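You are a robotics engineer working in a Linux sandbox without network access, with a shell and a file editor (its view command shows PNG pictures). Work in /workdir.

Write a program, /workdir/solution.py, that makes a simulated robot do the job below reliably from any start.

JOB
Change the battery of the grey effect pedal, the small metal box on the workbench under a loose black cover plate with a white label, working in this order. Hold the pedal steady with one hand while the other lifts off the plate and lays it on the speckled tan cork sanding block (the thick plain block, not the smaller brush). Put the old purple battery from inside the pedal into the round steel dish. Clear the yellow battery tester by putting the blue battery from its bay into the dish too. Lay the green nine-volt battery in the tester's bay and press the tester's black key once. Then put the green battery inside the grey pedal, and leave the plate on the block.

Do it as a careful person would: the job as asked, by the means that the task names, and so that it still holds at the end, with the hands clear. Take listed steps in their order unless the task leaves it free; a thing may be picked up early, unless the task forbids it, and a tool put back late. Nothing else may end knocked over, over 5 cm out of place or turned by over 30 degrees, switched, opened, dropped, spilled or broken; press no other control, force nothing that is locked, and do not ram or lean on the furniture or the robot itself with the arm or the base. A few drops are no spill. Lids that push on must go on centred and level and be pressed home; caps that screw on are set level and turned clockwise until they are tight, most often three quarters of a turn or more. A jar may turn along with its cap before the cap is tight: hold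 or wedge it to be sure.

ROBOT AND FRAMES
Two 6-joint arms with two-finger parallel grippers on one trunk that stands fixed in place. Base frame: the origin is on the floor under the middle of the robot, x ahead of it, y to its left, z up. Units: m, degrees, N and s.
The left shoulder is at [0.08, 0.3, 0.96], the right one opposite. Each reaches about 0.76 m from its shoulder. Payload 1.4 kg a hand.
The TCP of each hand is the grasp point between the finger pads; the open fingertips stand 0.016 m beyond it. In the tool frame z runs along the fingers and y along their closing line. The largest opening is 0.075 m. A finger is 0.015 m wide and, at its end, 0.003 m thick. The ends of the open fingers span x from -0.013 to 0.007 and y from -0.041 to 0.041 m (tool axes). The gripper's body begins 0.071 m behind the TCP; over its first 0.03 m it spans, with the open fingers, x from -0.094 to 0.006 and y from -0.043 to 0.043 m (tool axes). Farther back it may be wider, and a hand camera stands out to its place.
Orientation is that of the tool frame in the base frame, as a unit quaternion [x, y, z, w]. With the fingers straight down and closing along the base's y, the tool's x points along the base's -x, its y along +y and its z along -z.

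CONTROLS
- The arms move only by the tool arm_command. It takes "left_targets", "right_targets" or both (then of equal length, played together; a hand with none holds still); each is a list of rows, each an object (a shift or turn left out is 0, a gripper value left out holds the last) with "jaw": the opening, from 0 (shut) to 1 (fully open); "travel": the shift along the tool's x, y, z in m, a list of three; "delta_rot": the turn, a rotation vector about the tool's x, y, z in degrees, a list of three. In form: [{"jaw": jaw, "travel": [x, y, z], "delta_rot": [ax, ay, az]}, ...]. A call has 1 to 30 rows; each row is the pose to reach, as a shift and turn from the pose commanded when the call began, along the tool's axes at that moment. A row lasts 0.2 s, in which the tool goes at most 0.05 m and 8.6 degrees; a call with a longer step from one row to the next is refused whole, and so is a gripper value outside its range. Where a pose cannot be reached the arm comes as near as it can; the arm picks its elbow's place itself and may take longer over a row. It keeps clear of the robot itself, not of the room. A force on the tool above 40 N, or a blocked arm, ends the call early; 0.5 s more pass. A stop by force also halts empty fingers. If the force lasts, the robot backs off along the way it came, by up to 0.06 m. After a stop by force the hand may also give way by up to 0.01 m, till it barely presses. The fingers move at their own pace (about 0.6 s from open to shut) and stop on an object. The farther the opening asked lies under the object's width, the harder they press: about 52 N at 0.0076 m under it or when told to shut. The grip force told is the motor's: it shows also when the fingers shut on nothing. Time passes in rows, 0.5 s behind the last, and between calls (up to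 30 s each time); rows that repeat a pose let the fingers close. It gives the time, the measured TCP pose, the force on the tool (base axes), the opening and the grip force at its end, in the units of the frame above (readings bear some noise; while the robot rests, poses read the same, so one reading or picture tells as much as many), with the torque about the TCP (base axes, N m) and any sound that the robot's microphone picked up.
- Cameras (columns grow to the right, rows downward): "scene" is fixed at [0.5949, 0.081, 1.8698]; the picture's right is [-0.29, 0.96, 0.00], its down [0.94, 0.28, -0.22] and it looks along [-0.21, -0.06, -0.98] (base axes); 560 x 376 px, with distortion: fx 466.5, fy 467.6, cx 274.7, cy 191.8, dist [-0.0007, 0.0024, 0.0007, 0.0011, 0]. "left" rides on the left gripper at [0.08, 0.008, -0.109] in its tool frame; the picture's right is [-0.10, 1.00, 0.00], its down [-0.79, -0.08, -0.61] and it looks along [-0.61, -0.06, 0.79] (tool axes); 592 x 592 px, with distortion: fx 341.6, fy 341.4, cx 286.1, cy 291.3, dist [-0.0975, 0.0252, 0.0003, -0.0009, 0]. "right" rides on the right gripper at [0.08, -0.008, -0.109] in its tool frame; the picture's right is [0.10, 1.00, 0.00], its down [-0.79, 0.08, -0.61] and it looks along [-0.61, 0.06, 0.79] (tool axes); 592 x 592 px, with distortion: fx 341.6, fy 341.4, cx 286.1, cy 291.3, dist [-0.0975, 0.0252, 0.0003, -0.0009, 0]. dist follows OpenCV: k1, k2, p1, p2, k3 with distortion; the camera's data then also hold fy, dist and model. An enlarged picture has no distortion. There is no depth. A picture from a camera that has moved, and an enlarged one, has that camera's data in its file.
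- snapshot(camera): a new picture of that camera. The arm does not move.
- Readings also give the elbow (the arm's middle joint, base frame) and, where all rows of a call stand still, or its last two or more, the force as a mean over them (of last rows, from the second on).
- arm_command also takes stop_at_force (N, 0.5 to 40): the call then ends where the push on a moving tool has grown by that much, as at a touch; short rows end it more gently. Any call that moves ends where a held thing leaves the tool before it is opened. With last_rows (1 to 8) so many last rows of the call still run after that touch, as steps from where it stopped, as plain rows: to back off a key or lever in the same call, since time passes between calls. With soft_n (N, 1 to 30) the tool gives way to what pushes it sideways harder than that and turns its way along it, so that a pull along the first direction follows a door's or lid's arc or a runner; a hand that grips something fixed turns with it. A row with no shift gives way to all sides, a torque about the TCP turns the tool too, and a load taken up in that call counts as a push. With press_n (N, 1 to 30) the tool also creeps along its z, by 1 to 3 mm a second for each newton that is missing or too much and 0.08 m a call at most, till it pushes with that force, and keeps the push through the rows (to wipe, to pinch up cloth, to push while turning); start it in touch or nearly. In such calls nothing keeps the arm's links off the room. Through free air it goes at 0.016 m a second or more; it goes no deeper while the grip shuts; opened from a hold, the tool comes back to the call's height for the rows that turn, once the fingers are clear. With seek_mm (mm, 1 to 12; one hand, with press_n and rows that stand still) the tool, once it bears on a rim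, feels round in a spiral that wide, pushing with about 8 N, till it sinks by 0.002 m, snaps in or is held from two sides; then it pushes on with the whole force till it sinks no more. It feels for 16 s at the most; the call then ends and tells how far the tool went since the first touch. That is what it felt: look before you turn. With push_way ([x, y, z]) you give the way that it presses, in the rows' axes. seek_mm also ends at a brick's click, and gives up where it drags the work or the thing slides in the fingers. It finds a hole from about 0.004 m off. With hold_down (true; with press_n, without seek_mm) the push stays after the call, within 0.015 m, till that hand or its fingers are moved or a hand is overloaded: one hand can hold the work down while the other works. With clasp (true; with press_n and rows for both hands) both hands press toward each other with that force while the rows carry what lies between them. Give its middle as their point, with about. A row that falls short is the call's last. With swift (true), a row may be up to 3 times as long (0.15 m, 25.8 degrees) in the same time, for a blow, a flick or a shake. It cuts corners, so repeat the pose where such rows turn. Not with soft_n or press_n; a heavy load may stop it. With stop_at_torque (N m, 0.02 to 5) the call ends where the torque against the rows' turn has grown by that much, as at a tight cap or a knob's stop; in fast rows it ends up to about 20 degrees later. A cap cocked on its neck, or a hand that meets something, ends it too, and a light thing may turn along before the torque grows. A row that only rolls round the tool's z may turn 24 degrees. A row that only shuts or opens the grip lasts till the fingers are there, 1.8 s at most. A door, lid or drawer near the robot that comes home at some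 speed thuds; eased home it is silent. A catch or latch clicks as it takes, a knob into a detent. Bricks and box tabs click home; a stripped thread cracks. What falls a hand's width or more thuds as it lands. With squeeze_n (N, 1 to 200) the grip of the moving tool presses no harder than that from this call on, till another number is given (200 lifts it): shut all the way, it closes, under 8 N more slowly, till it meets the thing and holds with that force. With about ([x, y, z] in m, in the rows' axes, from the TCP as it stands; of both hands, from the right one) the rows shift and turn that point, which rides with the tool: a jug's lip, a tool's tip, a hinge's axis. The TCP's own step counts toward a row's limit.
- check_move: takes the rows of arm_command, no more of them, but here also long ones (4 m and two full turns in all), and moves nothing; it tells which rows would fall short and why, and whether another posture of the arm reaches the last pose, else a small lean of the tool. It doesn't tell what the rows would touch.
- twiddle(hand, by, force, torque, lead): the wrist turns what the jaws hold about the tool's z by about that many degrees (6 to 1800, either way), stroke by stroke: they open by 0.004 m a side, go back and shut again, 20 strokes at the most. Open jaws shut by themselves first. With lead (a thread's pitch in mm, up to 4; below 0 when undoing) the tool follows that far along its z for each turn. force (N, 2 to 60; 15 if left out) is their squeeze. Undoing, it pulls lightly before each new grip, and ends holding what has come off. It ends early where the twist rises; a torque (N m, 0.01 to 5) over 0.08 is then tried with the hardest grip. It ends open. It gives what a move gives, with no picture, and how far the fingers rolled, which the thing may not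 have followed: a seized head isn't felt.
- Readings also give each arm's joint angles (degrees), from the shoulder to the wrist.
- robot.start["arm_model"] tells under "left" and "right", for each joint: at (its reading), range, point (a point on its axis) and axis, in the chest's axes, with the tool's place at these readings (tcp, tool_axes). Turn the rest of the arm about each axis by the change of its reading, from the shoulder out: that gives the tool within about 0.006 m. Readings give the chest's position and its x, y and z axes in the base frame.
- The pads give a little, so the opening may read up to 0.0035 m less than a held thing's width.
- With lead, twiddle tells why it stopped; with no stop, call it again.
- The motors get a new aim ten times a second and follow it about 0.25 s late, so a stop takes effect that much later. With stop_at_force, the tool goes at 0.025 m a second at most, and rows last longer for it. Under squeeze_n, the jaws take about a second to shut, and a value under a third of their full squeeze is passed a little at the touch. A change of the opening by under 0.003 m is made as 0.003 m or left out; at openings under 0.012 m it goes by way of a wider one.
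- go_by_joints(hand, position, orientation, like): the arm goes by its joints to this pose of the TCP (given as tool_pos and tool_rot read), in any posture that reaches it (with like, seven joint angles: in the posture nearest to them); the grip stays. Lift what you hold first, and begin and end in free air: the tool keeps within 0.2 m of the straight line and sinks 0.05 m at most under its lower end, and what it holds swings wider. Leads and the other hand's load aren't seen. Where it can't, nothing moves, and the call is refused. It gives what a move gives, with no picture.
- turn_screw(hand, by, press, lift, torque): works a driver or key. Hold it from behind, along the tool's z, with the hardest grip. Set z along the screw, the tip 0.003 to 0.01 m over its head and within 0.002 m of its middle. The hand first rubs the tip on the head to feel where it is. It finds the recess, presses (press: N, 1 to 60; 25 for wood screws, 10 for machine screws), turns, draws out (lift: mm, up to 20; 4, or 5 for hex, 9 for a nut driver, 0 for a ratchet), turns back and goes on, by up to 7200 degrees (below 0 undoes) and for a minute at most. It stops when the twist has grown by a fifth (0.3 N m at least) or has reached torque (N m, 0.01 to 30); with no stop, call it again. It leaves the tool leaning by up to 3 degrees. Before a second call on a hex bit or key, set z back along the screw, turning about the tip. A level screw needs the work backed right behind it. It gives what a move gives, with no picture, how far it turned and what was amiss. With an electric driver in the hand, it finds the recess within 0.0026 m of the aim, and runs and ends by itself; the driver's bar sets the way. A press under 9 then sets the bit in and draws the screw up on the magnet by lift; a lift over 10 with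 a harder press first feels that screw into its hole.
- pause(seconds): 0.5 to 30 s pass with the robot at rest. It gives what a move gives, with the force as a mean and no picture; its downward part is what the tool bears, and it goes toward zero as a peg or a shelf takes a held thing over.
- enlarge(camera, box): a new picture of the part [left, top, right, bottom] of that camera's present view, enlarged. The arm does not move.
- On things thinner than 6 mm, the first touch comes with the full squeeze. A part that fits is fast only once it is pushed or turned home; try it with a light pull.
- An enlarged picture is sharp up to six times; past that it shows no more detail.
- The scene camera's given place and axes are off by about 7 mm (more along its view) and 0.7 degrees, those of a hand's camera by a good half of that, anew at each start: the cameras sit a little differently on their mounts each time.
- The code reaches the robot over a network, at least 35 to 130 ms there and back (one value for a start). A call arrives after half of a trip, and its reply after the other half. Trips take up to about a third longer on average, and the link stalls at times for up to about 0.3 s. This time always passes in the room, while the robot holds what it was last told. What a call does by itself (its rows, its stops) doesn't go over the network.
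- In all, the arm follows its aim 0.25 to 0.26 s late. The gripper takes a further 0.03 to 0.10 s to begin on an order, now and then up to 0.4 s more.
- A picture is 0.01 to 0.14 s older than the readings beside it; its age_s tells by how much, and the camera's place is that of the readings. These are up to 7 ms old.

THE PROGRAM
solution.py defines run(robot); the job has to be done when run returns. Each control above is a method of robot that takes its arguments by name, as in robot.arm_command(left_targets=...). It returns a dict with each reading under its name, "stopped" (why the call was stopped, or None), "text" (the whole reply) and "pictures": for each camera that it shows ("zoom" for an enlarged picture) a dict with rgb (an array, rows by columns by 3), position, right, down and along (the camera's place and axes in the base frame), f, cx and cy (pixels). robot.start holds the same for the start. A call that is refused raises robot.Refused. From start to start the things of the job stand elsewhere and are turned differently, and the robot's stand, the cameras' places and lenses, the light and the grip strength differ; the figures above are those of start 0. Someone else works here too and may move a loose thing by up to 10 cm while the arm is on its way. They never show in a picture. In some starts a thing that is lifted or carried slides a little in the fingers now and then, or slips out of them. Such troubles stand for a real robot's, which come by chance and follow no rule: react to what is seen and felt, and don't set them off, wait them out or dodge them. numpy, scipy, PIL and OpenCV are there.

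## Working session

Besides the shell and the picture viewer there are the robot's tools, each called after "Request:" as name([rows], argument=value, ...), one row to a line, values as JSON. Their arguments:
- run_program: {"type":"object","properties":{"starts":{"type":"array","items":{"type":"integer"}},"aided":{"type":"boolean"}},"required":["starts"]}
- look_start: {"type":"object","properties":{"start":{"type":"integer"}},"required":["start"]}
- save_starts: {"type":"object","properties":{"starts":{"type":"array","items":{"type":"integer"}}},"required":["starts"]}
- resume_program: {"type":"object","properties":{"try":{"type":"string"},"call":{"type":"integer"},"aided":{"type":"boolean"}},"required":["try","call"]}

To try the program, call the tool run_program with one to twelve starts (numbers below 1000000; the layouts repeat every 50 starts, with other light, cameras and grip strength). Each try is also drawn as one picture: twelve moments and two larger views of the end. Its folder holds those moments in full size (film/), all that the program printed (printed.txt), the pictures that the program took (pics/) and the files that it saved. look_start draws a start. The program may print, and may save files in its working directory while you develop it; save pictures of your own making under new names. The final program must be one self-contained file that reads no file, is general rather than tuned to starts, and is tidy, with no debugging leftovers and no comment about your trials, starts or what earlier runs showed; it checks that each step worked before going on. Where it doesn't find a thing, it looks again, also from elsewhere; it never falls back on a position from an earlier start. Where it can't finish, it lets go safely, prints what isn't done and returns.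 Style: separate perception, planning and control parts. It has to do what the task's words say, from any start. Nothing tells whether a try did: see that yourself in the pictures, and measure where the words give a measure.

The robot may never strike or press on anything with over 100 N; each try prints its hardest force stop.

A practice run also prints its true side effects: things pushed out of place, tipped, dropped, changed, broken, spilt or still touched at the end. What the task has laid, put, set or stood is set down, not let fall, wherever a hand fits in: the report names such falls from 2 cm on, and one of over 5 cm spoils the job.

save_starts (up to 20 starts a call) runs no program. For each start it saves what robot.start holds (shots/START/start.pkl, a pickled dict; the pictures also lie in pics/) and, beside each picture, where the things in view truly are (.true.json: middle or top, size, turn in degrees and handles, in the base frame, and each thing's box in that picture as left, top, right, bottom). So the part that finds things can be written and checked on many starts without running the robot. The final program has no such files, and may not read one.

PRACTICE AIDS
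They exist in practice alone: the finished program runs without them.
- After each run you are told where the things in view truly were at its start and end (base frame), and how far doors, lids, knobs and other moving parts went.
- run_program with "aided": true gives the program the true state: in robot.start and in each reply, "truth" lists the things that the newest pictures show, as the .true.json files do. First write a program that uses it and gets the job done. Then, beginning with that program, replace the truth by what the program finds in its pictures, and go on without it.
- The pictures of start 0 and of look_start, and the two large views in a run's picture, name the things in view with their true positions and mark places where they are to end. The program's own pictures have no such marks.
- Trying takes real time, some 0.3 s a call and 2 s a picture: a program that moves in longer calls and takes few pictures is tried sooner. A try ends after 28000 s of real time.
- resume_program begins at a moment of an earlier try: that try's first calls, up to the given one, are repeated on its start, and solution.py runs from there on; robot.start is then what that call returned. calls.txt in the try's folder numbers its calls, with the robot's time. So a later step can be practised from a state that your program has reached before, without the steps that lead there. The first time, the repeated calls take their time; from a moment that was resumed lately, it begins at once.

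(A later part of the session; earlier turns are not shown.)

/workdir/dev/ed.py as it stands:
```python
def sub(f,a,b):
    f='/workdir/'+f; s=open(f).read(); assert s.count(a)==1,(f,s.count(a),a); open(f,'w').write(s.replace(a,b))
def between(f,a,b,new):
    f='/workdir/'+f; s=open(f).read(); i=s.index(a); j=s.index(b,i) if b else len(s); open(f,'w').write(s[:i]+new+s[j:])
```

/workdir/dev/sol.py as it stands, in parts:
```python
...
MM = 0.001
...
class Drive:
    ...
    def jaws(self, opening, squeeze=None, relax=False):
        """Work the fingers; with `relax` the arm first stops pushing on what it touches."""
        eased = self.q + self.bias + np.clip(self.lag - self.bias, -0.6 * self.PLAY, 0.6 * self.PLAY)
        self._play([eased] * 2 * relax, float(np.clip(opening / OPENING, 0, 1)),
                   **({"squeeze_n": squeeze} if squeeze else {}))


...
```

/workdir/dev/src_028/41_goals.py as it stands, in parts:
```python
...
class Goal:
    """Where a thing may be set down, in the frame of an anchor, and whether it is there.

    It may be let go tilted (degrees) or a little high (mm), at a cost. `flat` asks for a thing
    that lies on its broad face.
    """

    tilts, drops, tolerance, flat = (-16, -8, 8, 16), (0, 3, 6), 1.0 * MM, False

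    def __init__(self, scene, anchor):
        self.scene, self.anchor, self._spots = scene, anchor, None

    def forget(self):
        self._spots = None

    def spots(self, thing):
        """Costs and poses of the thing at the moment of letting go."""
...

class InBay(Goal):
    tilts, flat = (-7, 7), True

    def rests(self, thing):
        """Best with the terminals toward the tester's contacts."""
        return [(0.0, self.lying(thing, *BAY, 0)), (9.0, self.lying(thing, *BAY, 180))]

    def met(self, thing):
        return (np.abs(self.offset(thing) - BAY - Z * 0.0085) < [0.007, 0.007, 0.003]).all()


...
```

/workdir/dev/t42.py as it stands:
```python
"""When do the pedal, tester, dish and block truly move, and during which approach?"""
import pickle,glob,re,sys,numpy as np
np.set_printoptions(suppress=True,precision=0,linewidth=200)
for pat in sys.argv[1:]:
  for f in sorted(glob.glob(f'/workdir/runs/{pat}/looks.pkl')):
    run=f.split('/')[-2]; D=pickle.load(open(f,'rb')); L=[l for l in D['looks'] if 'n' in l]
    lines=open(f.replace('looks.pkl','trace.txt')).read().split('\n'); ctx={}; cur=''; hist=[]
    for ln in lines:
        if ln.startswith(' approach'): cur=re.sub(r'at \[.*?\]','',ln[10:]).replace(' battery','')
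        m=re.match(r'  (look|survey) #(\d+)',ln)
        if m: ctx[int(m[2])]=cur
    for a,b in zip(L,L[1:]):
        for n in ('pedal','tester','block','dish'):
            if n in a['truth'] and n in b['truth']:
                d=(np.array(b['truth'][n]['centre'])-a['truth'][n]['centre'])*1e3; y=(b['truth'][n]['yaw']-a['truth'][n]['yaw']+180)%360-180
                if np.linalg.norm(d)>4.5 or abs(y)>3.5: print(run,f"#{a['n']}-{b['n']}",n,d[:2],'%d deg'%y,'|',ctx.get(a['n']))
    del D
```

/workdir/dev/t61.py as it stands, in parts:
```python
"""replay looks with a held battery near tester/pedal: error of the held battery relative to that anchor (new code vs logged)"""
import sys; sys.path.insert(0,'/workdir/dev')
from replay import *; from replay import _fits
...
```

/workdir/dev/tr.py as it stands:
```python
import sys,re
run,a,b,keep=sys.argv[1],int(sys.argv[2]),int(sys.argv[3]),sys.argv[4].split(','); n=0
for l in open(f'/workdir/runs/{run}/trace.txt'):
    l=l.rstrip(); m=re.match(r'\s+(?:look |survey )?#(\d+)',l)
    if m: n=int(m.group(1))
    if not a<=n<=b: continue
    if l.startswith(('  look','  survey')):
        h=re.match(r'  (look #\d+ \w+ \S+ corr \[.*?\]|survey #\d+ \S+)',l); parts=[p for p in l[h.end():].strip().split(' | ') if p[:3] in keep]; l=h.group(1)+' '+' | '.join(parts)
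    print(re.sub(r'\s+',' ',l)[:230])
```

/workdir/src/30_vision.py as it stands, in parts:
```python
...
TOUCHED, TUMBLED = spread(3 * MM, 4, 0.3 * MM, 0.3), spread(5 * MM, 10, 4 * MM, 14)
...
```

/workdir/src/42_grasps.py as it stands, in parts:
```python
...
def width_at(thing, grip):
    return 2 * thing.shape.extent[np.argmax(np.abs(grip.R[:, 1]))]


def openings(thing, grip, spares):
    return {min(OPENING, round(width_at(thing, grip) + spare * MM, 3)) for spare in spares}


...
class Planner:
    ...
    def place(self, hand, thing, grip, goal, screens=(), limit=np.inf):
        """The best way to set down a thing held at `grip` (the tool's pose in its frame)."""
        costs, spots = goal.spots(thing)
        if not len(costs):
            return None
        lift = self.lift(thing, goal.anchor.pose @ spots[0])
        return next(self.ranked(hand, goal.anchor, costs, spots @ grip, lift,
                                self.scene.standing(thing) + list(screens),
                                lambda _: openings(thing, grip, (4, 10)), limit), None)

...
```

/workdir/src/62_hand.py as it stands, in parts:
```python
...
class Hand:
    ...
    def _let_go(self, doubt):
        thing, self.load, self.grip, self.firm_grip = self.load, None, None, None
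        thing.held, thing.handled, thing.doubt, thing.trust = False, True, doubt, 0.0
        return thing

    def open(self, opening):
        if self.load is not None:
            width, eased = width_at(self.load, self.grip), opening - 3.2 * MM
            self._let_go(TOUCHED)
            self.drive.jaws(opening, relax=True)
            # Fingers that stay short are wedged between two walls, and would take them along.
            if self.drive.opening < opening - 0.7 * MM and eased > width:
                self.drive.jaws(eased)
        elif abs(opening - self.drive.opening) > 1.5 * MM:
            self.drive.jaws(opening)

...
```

```bash
cd /workdir; grep -n "MOVE green" runs/029_start39/trace.txt | head; python dev/tr.py 029_start39 165 200 gre,tes | cut -c1-220
```

```text
209:MOVE green battery
 #165 t=375 right rows=3 jaw=30.0 [ 552.9 -221.6 927.8] w=29.0 g=0 F= [3.7 0.9 0.1]
 #166 t=376 right rows=1 jaw=26.8 [ 553. -221.4 927.9] w=26.1 g=5 F= [ 1.9 -0.3 0.8]
 #167 t=378 right rows=3 [ 551.2 -221.8 943.9] w=25.7 g=4 F= [-7.1 0. -2.8]
INSPECT green battery
 #168 t=382 right rows=19 [ 534. -220.8 1013.3] w=25.7 g=4 F= [4.1 0.7 0.5]
look #169 right 6.3s/m16 corr [ 1.5 -1.2 -0.7 0.5 0.4 0. ] tes 0.90/168 e[-4.7 17.3 0. ]1 | gre 0.70/39 e[ 59.1 30.7 -67. ]85
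 #170 t=390 right rows=3 [ 559.3 -211.2 1030.3] w=25.7 g=4 F= [ 1.4 0.4 -1.9]
look #171 right 4.7s/m25 corr [ 0. -0.2 -0.1 0. 0. -0. ] tes 0.93/204 e[-4.5 17.5 0. ]1 | gre? 0.41/41 e[113.8 295.8 -88.1]51
 #172 t=399 right rows=18 [ 273. -358.3 1067. ] w=25.7 g=3 F= [2.8 0.3 1.7]
survey #173 8.3s tes 0.92/186 e[-4.5 17.5 0. ]1 | gre 0.32/26 e[ 215.7 298.6 -138.2]-7
 #174 t=412 right rows=21 [ 467.2 -63.5 1021.9] w=25.7 g=4 F= [-4.5 -2.8 -3.9]
look #175 right 10.6s/m19 corr [ 0.1 0.9 1.2 0. -0.4 0.1] tes 0.87/168 e[-4.7 17.3 0. ]1 | gre 0.83/33 e[ 179.3 110.9 -102. ]-92
 #176 t=428 right rows=21 [ 275.6 -357.1 1063.6] w=25.7 g=4 F= [2.5 0.9 1.5]
 #177 t=433 left rows=22 [ 583.5 38.2 1010.5] w=51.8 g=0 F= [-4.1 4.3 -2. ]
look #178 left 2.6s/m17 corr [-0.6 -0.4 -1.4 0.1 -0. 0.1] tes 0.71/18 e[-4.6 16.9 0. ]1 | gre? 0.00/28 e[ 381.3 388.9 -146. ]-74
 #179 t=437 left rows=2 [ 568.5 45.9 1023.1] w=51.8 g=0 F= [ 4.4 -2.3 1.5]
look #180 left 2.4s/m19 corr [ 0.2 0.1 0.3 0.1 0. -0.1] tes 0.84/46 e[-4.5 16.6 0. ]1 | gre? 0.00/29 e[ 381.3 388.9 -146. ]-74
 #181 t=440 left rows=2 [ 567.7 46. 1025.5] w=51.8 g=0 F= [-8.6 4.9 -5.5]
look #182 left 2.6s/m20 corr [ 0. -0.1 0.5 -0. -0. -0. ] tes 0.83/46 e[-4.5 16.5 0. ]1 | gre? 0.00/29 e[ 381.3 388.9 -146. ]-74
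 #183 t=448 left rows=21 [ 283.5 325.3 1057.9] w=51.8 g=0 F= [ 3.4 -1.6 1.5]
 #184 t=454 right rows=27 [ 378. 92.8 1043. ] w=25.7 g=3 F= [-3.4 -5. -2.5]
look #185 right 4.9s/m20 corr [-2.1 -0.4 0.1 0.1 -0.1 0.3] gre? 0.16/43 e[ 260.3 -43.1 -120. ]-104
 #186 t=462 right rows=10 [ 415. -133.3 1044.3] w=25.7 g=3 F= [ 0.8 0.4 -1.1]
look #187 right 4.3s/m14 corr [ 2. 1.2 -0.2 -0.2 0.2 0.2] tes 0.88/236 e[-5.1 17.4 0. ]1 | gre? 0.40/37 e[ 235.3 177.9 -126. ]-89
 #188 t=470 right rows=17 [ 273.3 -359. 1065.4] w=25.7 g=4 F= [1.2 0.6 1.8]
 #189 t=474 left rows=16 [ 519.8 189.7 1028.2] w=51.8 g=0 F= [-7. 2.5 -3.4]
look #190 left 6.4s/m20 corr [-0.9 0.5 2.5 -0.1 0.2 0.3] gre 0.61/22 e[ 408. 513.6 -135.8]-54
 #191 t=483 left rows=6 [633. 148. 994.5] w=51.8 g=0 F= [-7.4 3.4 -1.7]
look #192 left 4.2s/m20 corr [-0.5 1.4 -2.5 0.1 -0. 0. ] gre? 0.26/15 e[ 408. 513.6 -135.8]-54
 #193 t=492 left rows=20 [ 284.3 319.2 1054.5] w=51.8 g=0 F= [ 0. 1. -1.1]
 #194 t=496 right rows=17 [ 512.3 -214.9 1042.3] w=25.7 g=3 F= [-5.3 -0.9 -4. ]
look #195 right 4.6s/m22 corr [-0.5 -1.6 0.7 0.2 0.1 -0. ] tes 0.90/220 e[-4.7 17.9 0. ]1 | gre 0.89/40 e[ 205.1 77.9 -128.5]-87
 #196 t=502 right rows=5 [ 611.7 -166. 1052.5] w=25.7 g=3 F= [-6.8 -2.8 -4.5]
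look #197 right 4.8s/m16 corr [-0.7 -0.1 -1.3 -0.1 0.1 -0.2] gre 0.85/50 e[ 65.8 267.3 -111.9]-139
 plan 1.2s None
PRINT Stopping: no hand can take the green battery to the tester.
 #198 t=513 right rows=21 [ 272.1 -354.7 1066.5] w=25.7 g=3 F= [2.2 1.5 1.4]
PRINT Not done: test the green battery; put the green battery into the pedal; check the result
TRUTH ped [520. -70. 904.] yaw 0.0 tilt 0; pla [442. 47. 911.] yaw -104.0 tilt 0; blo [440. 51. 895.] yaw 75.0 tilt 0; pur [589. 89. 902.] yaw -151.0 tilt 0; dis [600. 100. 901.] yaw -90.0 tilt 0; blu [586. 118. 902.] ya
```

```bash
cd /workdir; python dev/tr.py 029_start39 156 166 gre,tes | cut -c1-220; grep -h -A1 "rows=3 jaw" runs/02[589]*/trace.txt | grep -B1 "rows=1 jaw" | grep -v "^--" | sed -E 's/t=[0-9]+ //; s/\[[^]]*\]//; s/F=.*//' | paste - - | cut -c1-150
```

```text
look #156 right 1.6s/m36 corr [-0.2 -0.8 -1.2 -0. -0. -0.1] tes 0.78/233 e[-4.7 16.9 0. ]1 | gre* 0.94/21 e[-3. 16.3 -0.1]2
 grip [ 6.1 -0.1 15.4] yaw -1 pitch 22 roll 8 load tilt [ 1.4 -6.4]
 approach right tester cost 2.28 at [ 546.2 -207.9 923.5] yaw 91 pitch 24 roll -6 open 30
 #157 t=365 right rows=21 [ 549. -222.5 977.7] w=25.1 g=57 F= [-6.1 0.8 -2.5]
look #158 right 0.8s/m9 corr [-2.8 0.2 0.4 -0.2 0.3 -0.1] tes 0.95/158 e[-4.1 17. 0. ]0 | gre* 0.90/21 e[-5.2 17.2 0.1]0
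 grip [ 6.6 -0. 14.8] yaw 90 pitch 24 roll -9 load tilt [ 0.4 10. ]
 #159 t=368 right rows=4 [ 556.6 -221. 947.5] w=25.1 g=57 F= [-5.3 -1. -2.2]
look #160 right 0.9s/m9 corr [ 0.2 -0.4 -0.1 0.1 0.1 0. ] tes 0.95/166 e[-4.1 17.3 0. ]0 | gre* 0.92/21 e[-4.5 17.9 0.4]1
 grip [ 6.2 -0. 15.3] yaw 90 pitch 24 roll -6 load tilt [0.7 7.1]
 steer miss [ 3.6 -0.7 3. -0.2] angle 0.3
 #161 t=370 right rows=2 [ 552.3 -222.3 946.9] w=25.1 g=57 F= [-2.4 0.4 -1.3]
 #162 t=372 right rows=7 [ 553.3 -221.4 946.2] w=25.1 g=57 F= [-3.5 -0.3 -1.4]
look #163 right 0.7s/m8 corr [ 0. -0.2 -0.3 -0. 0. 0. ] tes 0.95/167 e[-4.2 17.3 0. ]0 | gre* 0.96/21 e[-5.3 17.9 0.3]1
 grip [ 6.4 0.1 15. ] yaw 90 pitch 24 roll -5 load tilt [0.4 6.4]
 steer miss [ 0.2 0.3 3.9 -0.1] angle 0.7
 #164 t=374 right rows=5 [ 552.7 -221.3 928.1] w=25.1 g=57 F= [7.7 0.9 2.3]
 lowered; off by [-0.9 -0.3 -1.8] (np.float64(0.0), 0.003) {}
 #165 t=375 right rows=3 jaw=30.0 [ 552.9 -221.6 927.8] w=29.0 g=0 F= [3.7 0.9 0.1]
 #166 t=376 right rows=1 jaw=26.8 [ 553. -221.4 927.9] w=26.1 g=5 F= [ 1.9 -0.3 0.8]
   #165 right rows=3 jaw=30.0  w=29.0 g=0 	   #166 right rows=1 jaw=26.8  w=26.1 g=5 
```

```bash
cd /workdir; grep -H "rows=3 jaw=3" runs/0{19,2}*/trace.txt | sed -E 's/runs.//; s/.trace.txt: *//; s/t=[0-9]+ //; s/rows=3 //; s/\[[^]]*\] w/w/; s/F=.*//' | awk '{split($3,a,"="); split($4,b,"="); d=b[2]-a[2]; h[sprintf("%d %.1f",a[2],d)]++; if(d<-0.6) print} END{for(k in h) print "H",k,h[k] | "sort -k2,2n -k3,3n | tr \"\\n\" \";\""}'; echo; python dev/t42.py '029*' | cut -c1-200
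```

```text
019_start15#138 right jaw=30.0 w=28.8 g=0 
019_start21#128 right jaw=30.0 w=28.9 g=0 
019_start7#160 right jaw=30.0 w=29.2 g=0 
020_start27#157 right jaw=30.0 w=29.2 g=0 
020_start30#154 right jaw=30.0 w=29.1 g=0 
021_start34#146 right jaw=30.0 w=29.3 g=0 
021_start36#139 right jaw=30.0 w=29.3 g=0 
021_start37#173 right jaw=30.0 w=29.2 g=0 
025_start35#168 right jaw=30.0 w=28.9 g=0 
025_start39#211 right jaw=30.0 w=28.7 g=0 
029_start39#165 right jaw=30.0 w=29.0 g=0 
H 30 -1.3 1;H 30 -1.2 1;H 30 -1.1 2;H 30 -1.0 1;H 30 -0.9 1;H 30 -0.8 3;H 30 -0.7 2;H 30 -0.5 3;H 30 -0.4 20;H 30 -0.3 24;H 30 -0.2 26;H 30 -0.1 18;H 30 0.0 21;H 30 0.1 11;H 30 0.2 5;H 30 0.3 1;
029_start59 #107-111 tester [8. 4.] 6 deg | right blue cost 8.64  yaw 99 pitch 41 roll -2 open 46
```

```bash
cd /workdir; python - <<'E'
import sys; sys.path.insert(0,'/workdir/dev')
from ed import *
between('src/62_hand.py',"            width, eased = width_at","        elif abs(opening - self.drive.opening)","""            self._let_go(TOUCHED)
            self.drive.jaws(opening, relax=True)
""")
sub('src/41_goals.py','''    It may be let go tilted (degrees) or a little high (mm), at a cost. `flat` asks for a thing
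    that lies on its broad face.
    """

    tilts, drops, tolerance, flat = (-16, -8, 8, 16), (0, 3, 6), 1.0 * MM, False
''','''    It may be let go tilted (degrees) or a little high (mm), at a cost; the fingers then open by
    one of `spares` (mm). `flat` asks for a thing that lies on its broad face.
    """

    tilts, drops, spares, tolerance, flat = (-16, -8, 8, 16), (0, 3, 6), (4, 10), 1.0 * MM, False
''')
sub('src/41_goals.py','''class InBay(Goal):
    tilts, flat = (-7, 7), True
''','''class InBay(Goal):
    """Opened wider, the fingers would wedge between the bay's walls and take the tester along."""

    tilts, spares, flat = (-7, 7), (2.7,), True
''')
sub('src/42_grasps.py',"lambda _: openings(thing, grip, (4, 10)), limit)","lambda _: openings(thing, grip, goal.spares), limit)")
sub('src/42_grasps.py',"round(width_at(thing, grip) + spare * MM, 3)","round(width_at(thing, grip) + spare * MM, 4)")
E
sed -n '/def open/,/def has_load/p' src/62_hand.py; python dev/tr.py 029_start59 96 150 blu,tes | grep -v "steer\|rows=2 " | cut -c1-190
```

```text
    def open(self, opening):
        if self.load is not None:
            self._let_go(TOUCHED)
            self.drive.jaws(opening, relax=True)
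        elif abs(opening - self.drive.opening) > 1.5 * MM:
            self.drive.jaws(opening)

    def has_load(self):
look #96 right 1.0s/m66 corr [ 0.1 -0. 0.2 0.1 -0.2 0. ] tes 0.77/179 e[-11.8 -5. 0. ]0 | blu 0.92/34 e[-9.7 -5.1 0.5]-0
 #97 t=213 right rows=4 [ 499.6 -171.8 924.7] w=56.9 g=0 F= [ 0.2 -0.2 3.6]
 lowered; off by [ 1.7 0.3 -0.1] (np.float64(0.002999999999258089), np.float64(0.0015000000002473035)) {}
 #98 t=215 right rows=1 jaw=0.0 [ 499.8 -172.2 924.5] w=43.7 g=54 F= [-0.6 -0.5 2.7]
 #99 t=217 right rows=3 [ 498.9 -172.2 943.3] w=0.0 g=41 F= [ 0.6 -0.2 -0.2] stopped=stopped in row 3 (right hand): the held thing left the tool; the commanded pose is now the measured one s
 #100 t=218 right rows=1 jaw=0.0 [ 498.9 -172.2 943.4] w=0.0 g=41 F= [-0.1 -1. 0. ]
PRINT Trying again: the blue battery slipped out of the right hand.
MOVE blue battery
INSPECT blue battery
 #101 t=220 right rows=8 [ 491.8 -174.9 1012.3] w=0.0 g=41 F= [-7.2 -1.9 -3.5]
look #102 right 1.3s/m14 corr [-0.4 1.7 -0.4 0.1 0.1 0.2] tes 0.90/220 e[-11.4 -5. 0. ]-0 | blu 0.97/47 e[-10.9 -5.5 -0.7]1
 plan 3.2s ('right blue battery cost 8.64 at [ 492.1 -178.6 921.8] yaw 99 pitch 41 roll -2 open 46', '->', 'dish', '')
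 #103 t=226 right rows=1 jaw=46.0 [ 491.8 -174.5 1012.7] w=45.8 g=0 F= [-0.9 -0.3 -0.6]
 approach right blue battery cost 8.64 at [ 492.1 -178.6 921.8] yaw 99 pitch 41 roll -2 open 46
 #104 t=231 right rows=20 [ 501.9 -174.7 962.4] w=45.8 g=0 F= [-0.3 0.6 1.2]
look #105 right 1.0s/m12 corr [-0.4 -1. 0.4 -0.1 -0.5 -0.1] tes 0.93/146 e[-10.5 -5.2 -0. ]0 | blu 0.94/39 e[-11.7 -5.3 -0.2]0
 #106 t=233 right rows=4 [ 501.2 -173.5 935.4] w=45.8 g=0 F= [-11. 0.5 -2.6]
look #107 right 1.0s/m9 corr [ 0.6 -0.3 -0.1 -0.2 -0.1 0. ] tes 0.92/158 e[-10.6 -4.9 -0. ]-0 | blu 0.91/37 e[-11.9 -5.3 -0.1]0
 #108 t=236 right rows=4 [ 502.7 -173. 922.2] w=45.8 g=0 F= [5.3 0.5 3.3]
 lowered; off by [0.5 0.1 0. ] (np.float64(0.0012079395329175832), np.float64(0.0020973534890274723)) {}
 #109 t=237 right rows=1 jaw=0.0 [ 503. -172.1 922.4] w=24.7 g=54 F= [4.9 0.3 4. ]
 #110 t=239 right rows=9 [ 503.6 -172.1 943.3] w=24.7 g=54 F= [2.6 0. 0.3]
look #111 right 1.1s/m7 corr [-0.1 0.1 -0.5 0. 0. 0. ] tes? 0.48/157 e[-18.6 -8.9 -0. ]-6 | blu* 0.92/22 e[-11. -5.8 0.5]1
 grip [14.2 -0.2 13.5] yaw 98 pitch 42 roll -1 load tilt [-0.4 2. ]
 approach right dish cost 2.71 at [543.5 146.2 927.5] yaw 30 pitch 57 roll 1 open 30
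 #112 t=242 right rows=30 [ 500.7 -173.5 1010.7] w=0.0 g=40 F= [-3.4 0.9 -1.2] stopped=stopped in row 6 (right hand): the held thing left the tool; the commanded pose is now the measured one
 #113 t=243 right rows=1 jaw=0.0 [ 500.7 -173.5 1010.8] w=0.0 g=40 F= [-2.6 -0.2 -1.6]
PRINT Trying again: the blue battery slipped out of the right hand.
MOVE blue battery
INSPECT blue battery
 #114 t=249 right rows=24 [ 497.6 -174.3 1022.3] w=0.0 g=39 F= [-1.9 -1.7 -0.5]
look #115 right 4.3s/m10 corr [-2.2 -2.1 0.1 0.4 0.7 -0.9] tes 0.90/220 e[-15.3 -6.2 0. ]-1 | blu 0.93/41 e[-14.2 -8.9 0.5]179
 #116 t=255 right rows=5 [457.4 -84.3 994.5] w=0.0 g=39 F= [5.9 3.3 1.8]
look #117 right 1.6s/m19 corr [ 0.5 1.5 -0.4 -0.6 -0.2 0.1] tes 0.89/209 e[-15.3 -5.9 0. ]-1 | blu 0.99/39 e[-14.4 -9.1 0.5]179
 plan 1.6s ('right blue battery cost 4.00 at [451.4 -99.9 902.4] yaw 69 pitch 40 roll -0 open 40', '->', 'dish', '')
 #118 t=260 right rows=1 jaw=40.0 [457.4 -84.6 994.1] w=40.0 g=0 F= [0.7 0.3 0.4]
 approach right blue battery cost 4.00 at [451.4 -99.9 902.4] yaw 69 pitch 40 roll -0 open 40
 #119 t=263 right rows=12 [463.6 -92.1 959.9] w=40.0 g=0 F= [-0.9 0.8 -1.4]
look #120 right 2.1s/m49 corr [-1.5 0.2 -0.2 0.1 -0.2 0.1] tes 0.86/51 e[-14.6 -5.7 0. ]-1 | blu 0.99/43 e[-14.4 -8.6 0.5]179
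look #122 right 2.1s/m49 corr [-0. 0.3 0.2 -0. 0. -0. ] tes 0.88/51 e[-14.4 -5.8 0. ]-0 | blu 0.99/43 e[-14.4 -8.4 0.5]179
 #123 t=271 right rows=10 [464.9 -91.3 921.7] w=40.0 g=0 F= [-0.2 0.5 2.4]
 lowered; off by [-0. 1.2 0.3] () {'slack': inf}
look #124 right 1.3s/m56 corr [ 0.7 -0.5 0.1 -0. 0.1 0. ] tes 0.88/46 e[-14.6 -6.1 0. ]0 | blu 0.98/42 e[-14.6 -8.6 0.5]179
 #125 t=274 right rows=5 [464. -91.9 903.8] w=40.0 g=0 F= [-2.8 -0.3 1. ]
 lowered; off by [-0.1 0.3 -0.4] (0.0, np.float64(0.0036666666666764027)) {}
 #126 t=275 right rows=1 jaw=0.0 [464.1 -91.6 903.8] w=24.8 g=54 F= [-0.4 -1.3 1.2]
 #127 t=278 right rows=9 [462.4 -92.7 951.7] w=24.8 g=54 F= [-0.1 -0.6 -2.9]
look #128 right 2.3s/m48 corr [-0.5 0.3 -0.6 -0.1 0. -0. ] tes 0.88/49 e[-14.2 -5.7 0. ]0 | blu* 0.81/34 e[-14. -8.8 0.8]179
 grip [ 4.6 -0.2 13.7] yaw 69 pitch 39 roll 1 load tilt [ 0.8 -0.5]
 approach right dish cost 2.91 at [538.6 140.1 919.8] yaw 30 pitch 56 roll 0 open 30
 #129 t=283 right rows=16 [528.7 8. 979.2] w=0.0 g=42 F= [2. 1.8 1.6] stopped=stopped in row 9 (right hand): the held thing left the tool; the commanded pose is now the measured one stopped 
 #130 t=284 right rows=1 jaw=0.0 [528.7 8. 979.1] w=0.0 g=41 F= [1.9 1.2 1.3]
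PRINT Trying again: the blue battery slipped out of the right hand.
MOVE blue battery
INSPECT blue battery
 #131 t=289 right rows=23 [ 281.9 -334.1 1063.4] w=0.0 g=42 F= [2.3 0.7 2.8]
 #132 t=294 left rows=23 [ 499.3 12.6 1051.7] w=30.2 g=0 F= [ 1.7 -0.2 1.7]
look #133 left 5.8s/m18 corr [-0.9 -2. -1.8 0.1 0. -0.3] tes 0.86/212 e[-13.4 -4.6 0. ]-1 | blu 0.86/46 e[-12.2 -9.8 0. ]180
 #134 t=306 left rows=23 [ 285.6 346.9 1065.2] w=30.2 g=0 F= [ 2.2 -0.1 2.2]
 #135 t=311 right rows=22 [ 485.8 -24.1 1018.7] w=0.0 g=42 F= [-3.6 -4.1 -2.2]
look #136 right 1.4s/m15 corr [ 1.2 -0.7 0.2 0. -0.2 0.2] tes 0.91/90 e[-13.6 -5.1 0. ]-1 | blu 0.99/39 e[-12.3 -9.2 0. ]180
 plan 1.0s ('left blue battery cost 3.86 at [489.9 -24.3 932.8] yaw -11 pitch 35 roll 0 open 53', '->', 'dish', '')
 #137 t=314 left rows=1 jaw=53.0 [ 285.3 346.7 1065. ] w=53.0 g=0 F= [2.2 0.2 2.4]
 approach left blue battery cost 3.86 at [489.9 -24.3 932.8] yaw -11 pitch 35 roll 0 open 53
 #138 t=319 right rows=22 [ 281.4 -332.6 1062.2] w=0.0 g=42 F= [1.7 0.4 1.9]
 #139 t=325 left rows=25 [504.7 -30.9 979.1] w=53.0 g=0 F= [-4.3 3.1 -1.2]
look #140 left 1.1s/m26 corr [ 1.4 0.4 -0. 0.1 0.1 0.1] tes 0.86/181 e[-14.1 -4.5 0. ]-0 | blu 0.96/50 e[-12.1 -9.8 0. ]180
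 #141 t=327 left rows=3 [502.7 -30.1 968.2] w=53.0 g=0 F= [ 3.2 -2. 1.6]
look #142 left 0.8s/m30 corr [ 0.3 0.5 -0.3 0. 0. 0. ] tes 0.85/179 e[-14.4 -4.4 0. ]-0 | blu 0.93/50 e[-12.2 -10. 0. ]180
look #147 left 0.9s/m30 corr [-0. -0.4 -0.2 0. 0. 0. ] tes 0.85/184 e[-14.4 -4.1 0. ]-0 | blu 0.84/50 e[-12.1 -9.9 0. ]180
 #148 t=335 left rows=6 [502.1 -32.2 947. ] w=53.0 g=0 F= [ 1.5 -0.7 1.9]
 lowered; off by [ 2.9 -2.6 0.5] (np.float64(0.0014999999999717947), np.float64(0.002000000000009402)) {}
 #149 t=337 left rows=1 jaw=0.0 [502.4 -31.8 947.1] w=43.8 g=54 F= [ 1.8 -2.1 2. ]
 #150 t=339 left rows=6 [502.3 -32.6 981.3] w=43.8 g=54 F= [-6.1 5.1 -3. ]
```

```bash
cd /workdir; dev/build.sh dev/dbg.py; awk 'length>100' dev/sol.py | wc -l; awk 'length>104' dev/sol.py | wc -l; awk 'length>110' dev/sol.py | wc -l; which black ruff flake8 pyflakes pylint autopep8 yapf; python -m pyflakes --version; cat dev/build.sh
```

```text
63
25
3
#!/bin/bash
# build.sh [extra files]: concatenates src (and extras) into solution.py, and src alone into dev/sol.py
cd /workdir
cat src/*.py > dev/sol.py
cat src/*.py "$@" > solution.pywhich: no black in (/usr/local/sbin:/usr/local/bin:/usr/sbin:/usr/bin:/sbin:/bin)
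which: no ruff in (/usr/local/sbin:/usr/local/bin:/usr/sbin:/usr/bin:/sbin:/bin)
which: no flake8 in (/usr/local/sbin:/usr/local/bin:/usr/sbin:/usr/bin:/sbin:/bin)
which: no pyflakes in (/usr/local/sbin:/usr/local/bin:/usr/sbin:/usr/bin:/sbin:/bin)
which: no pylint in (/usr/local/sbin:/usr/local/bin:/usr/sbin:/usr/bin:/sbin:/bin)
which: no autopep8 in (/usr/local/sbin:/usr/local/bin:/usr/sbin:/usr/bin:/sbin:/bin)
which: no yapf in (/usr/local/sbin:/usr/local/bin:/usr/sbin:/usr/bin:/sbin:/bin)
python3.13: No module named pyflakes
```

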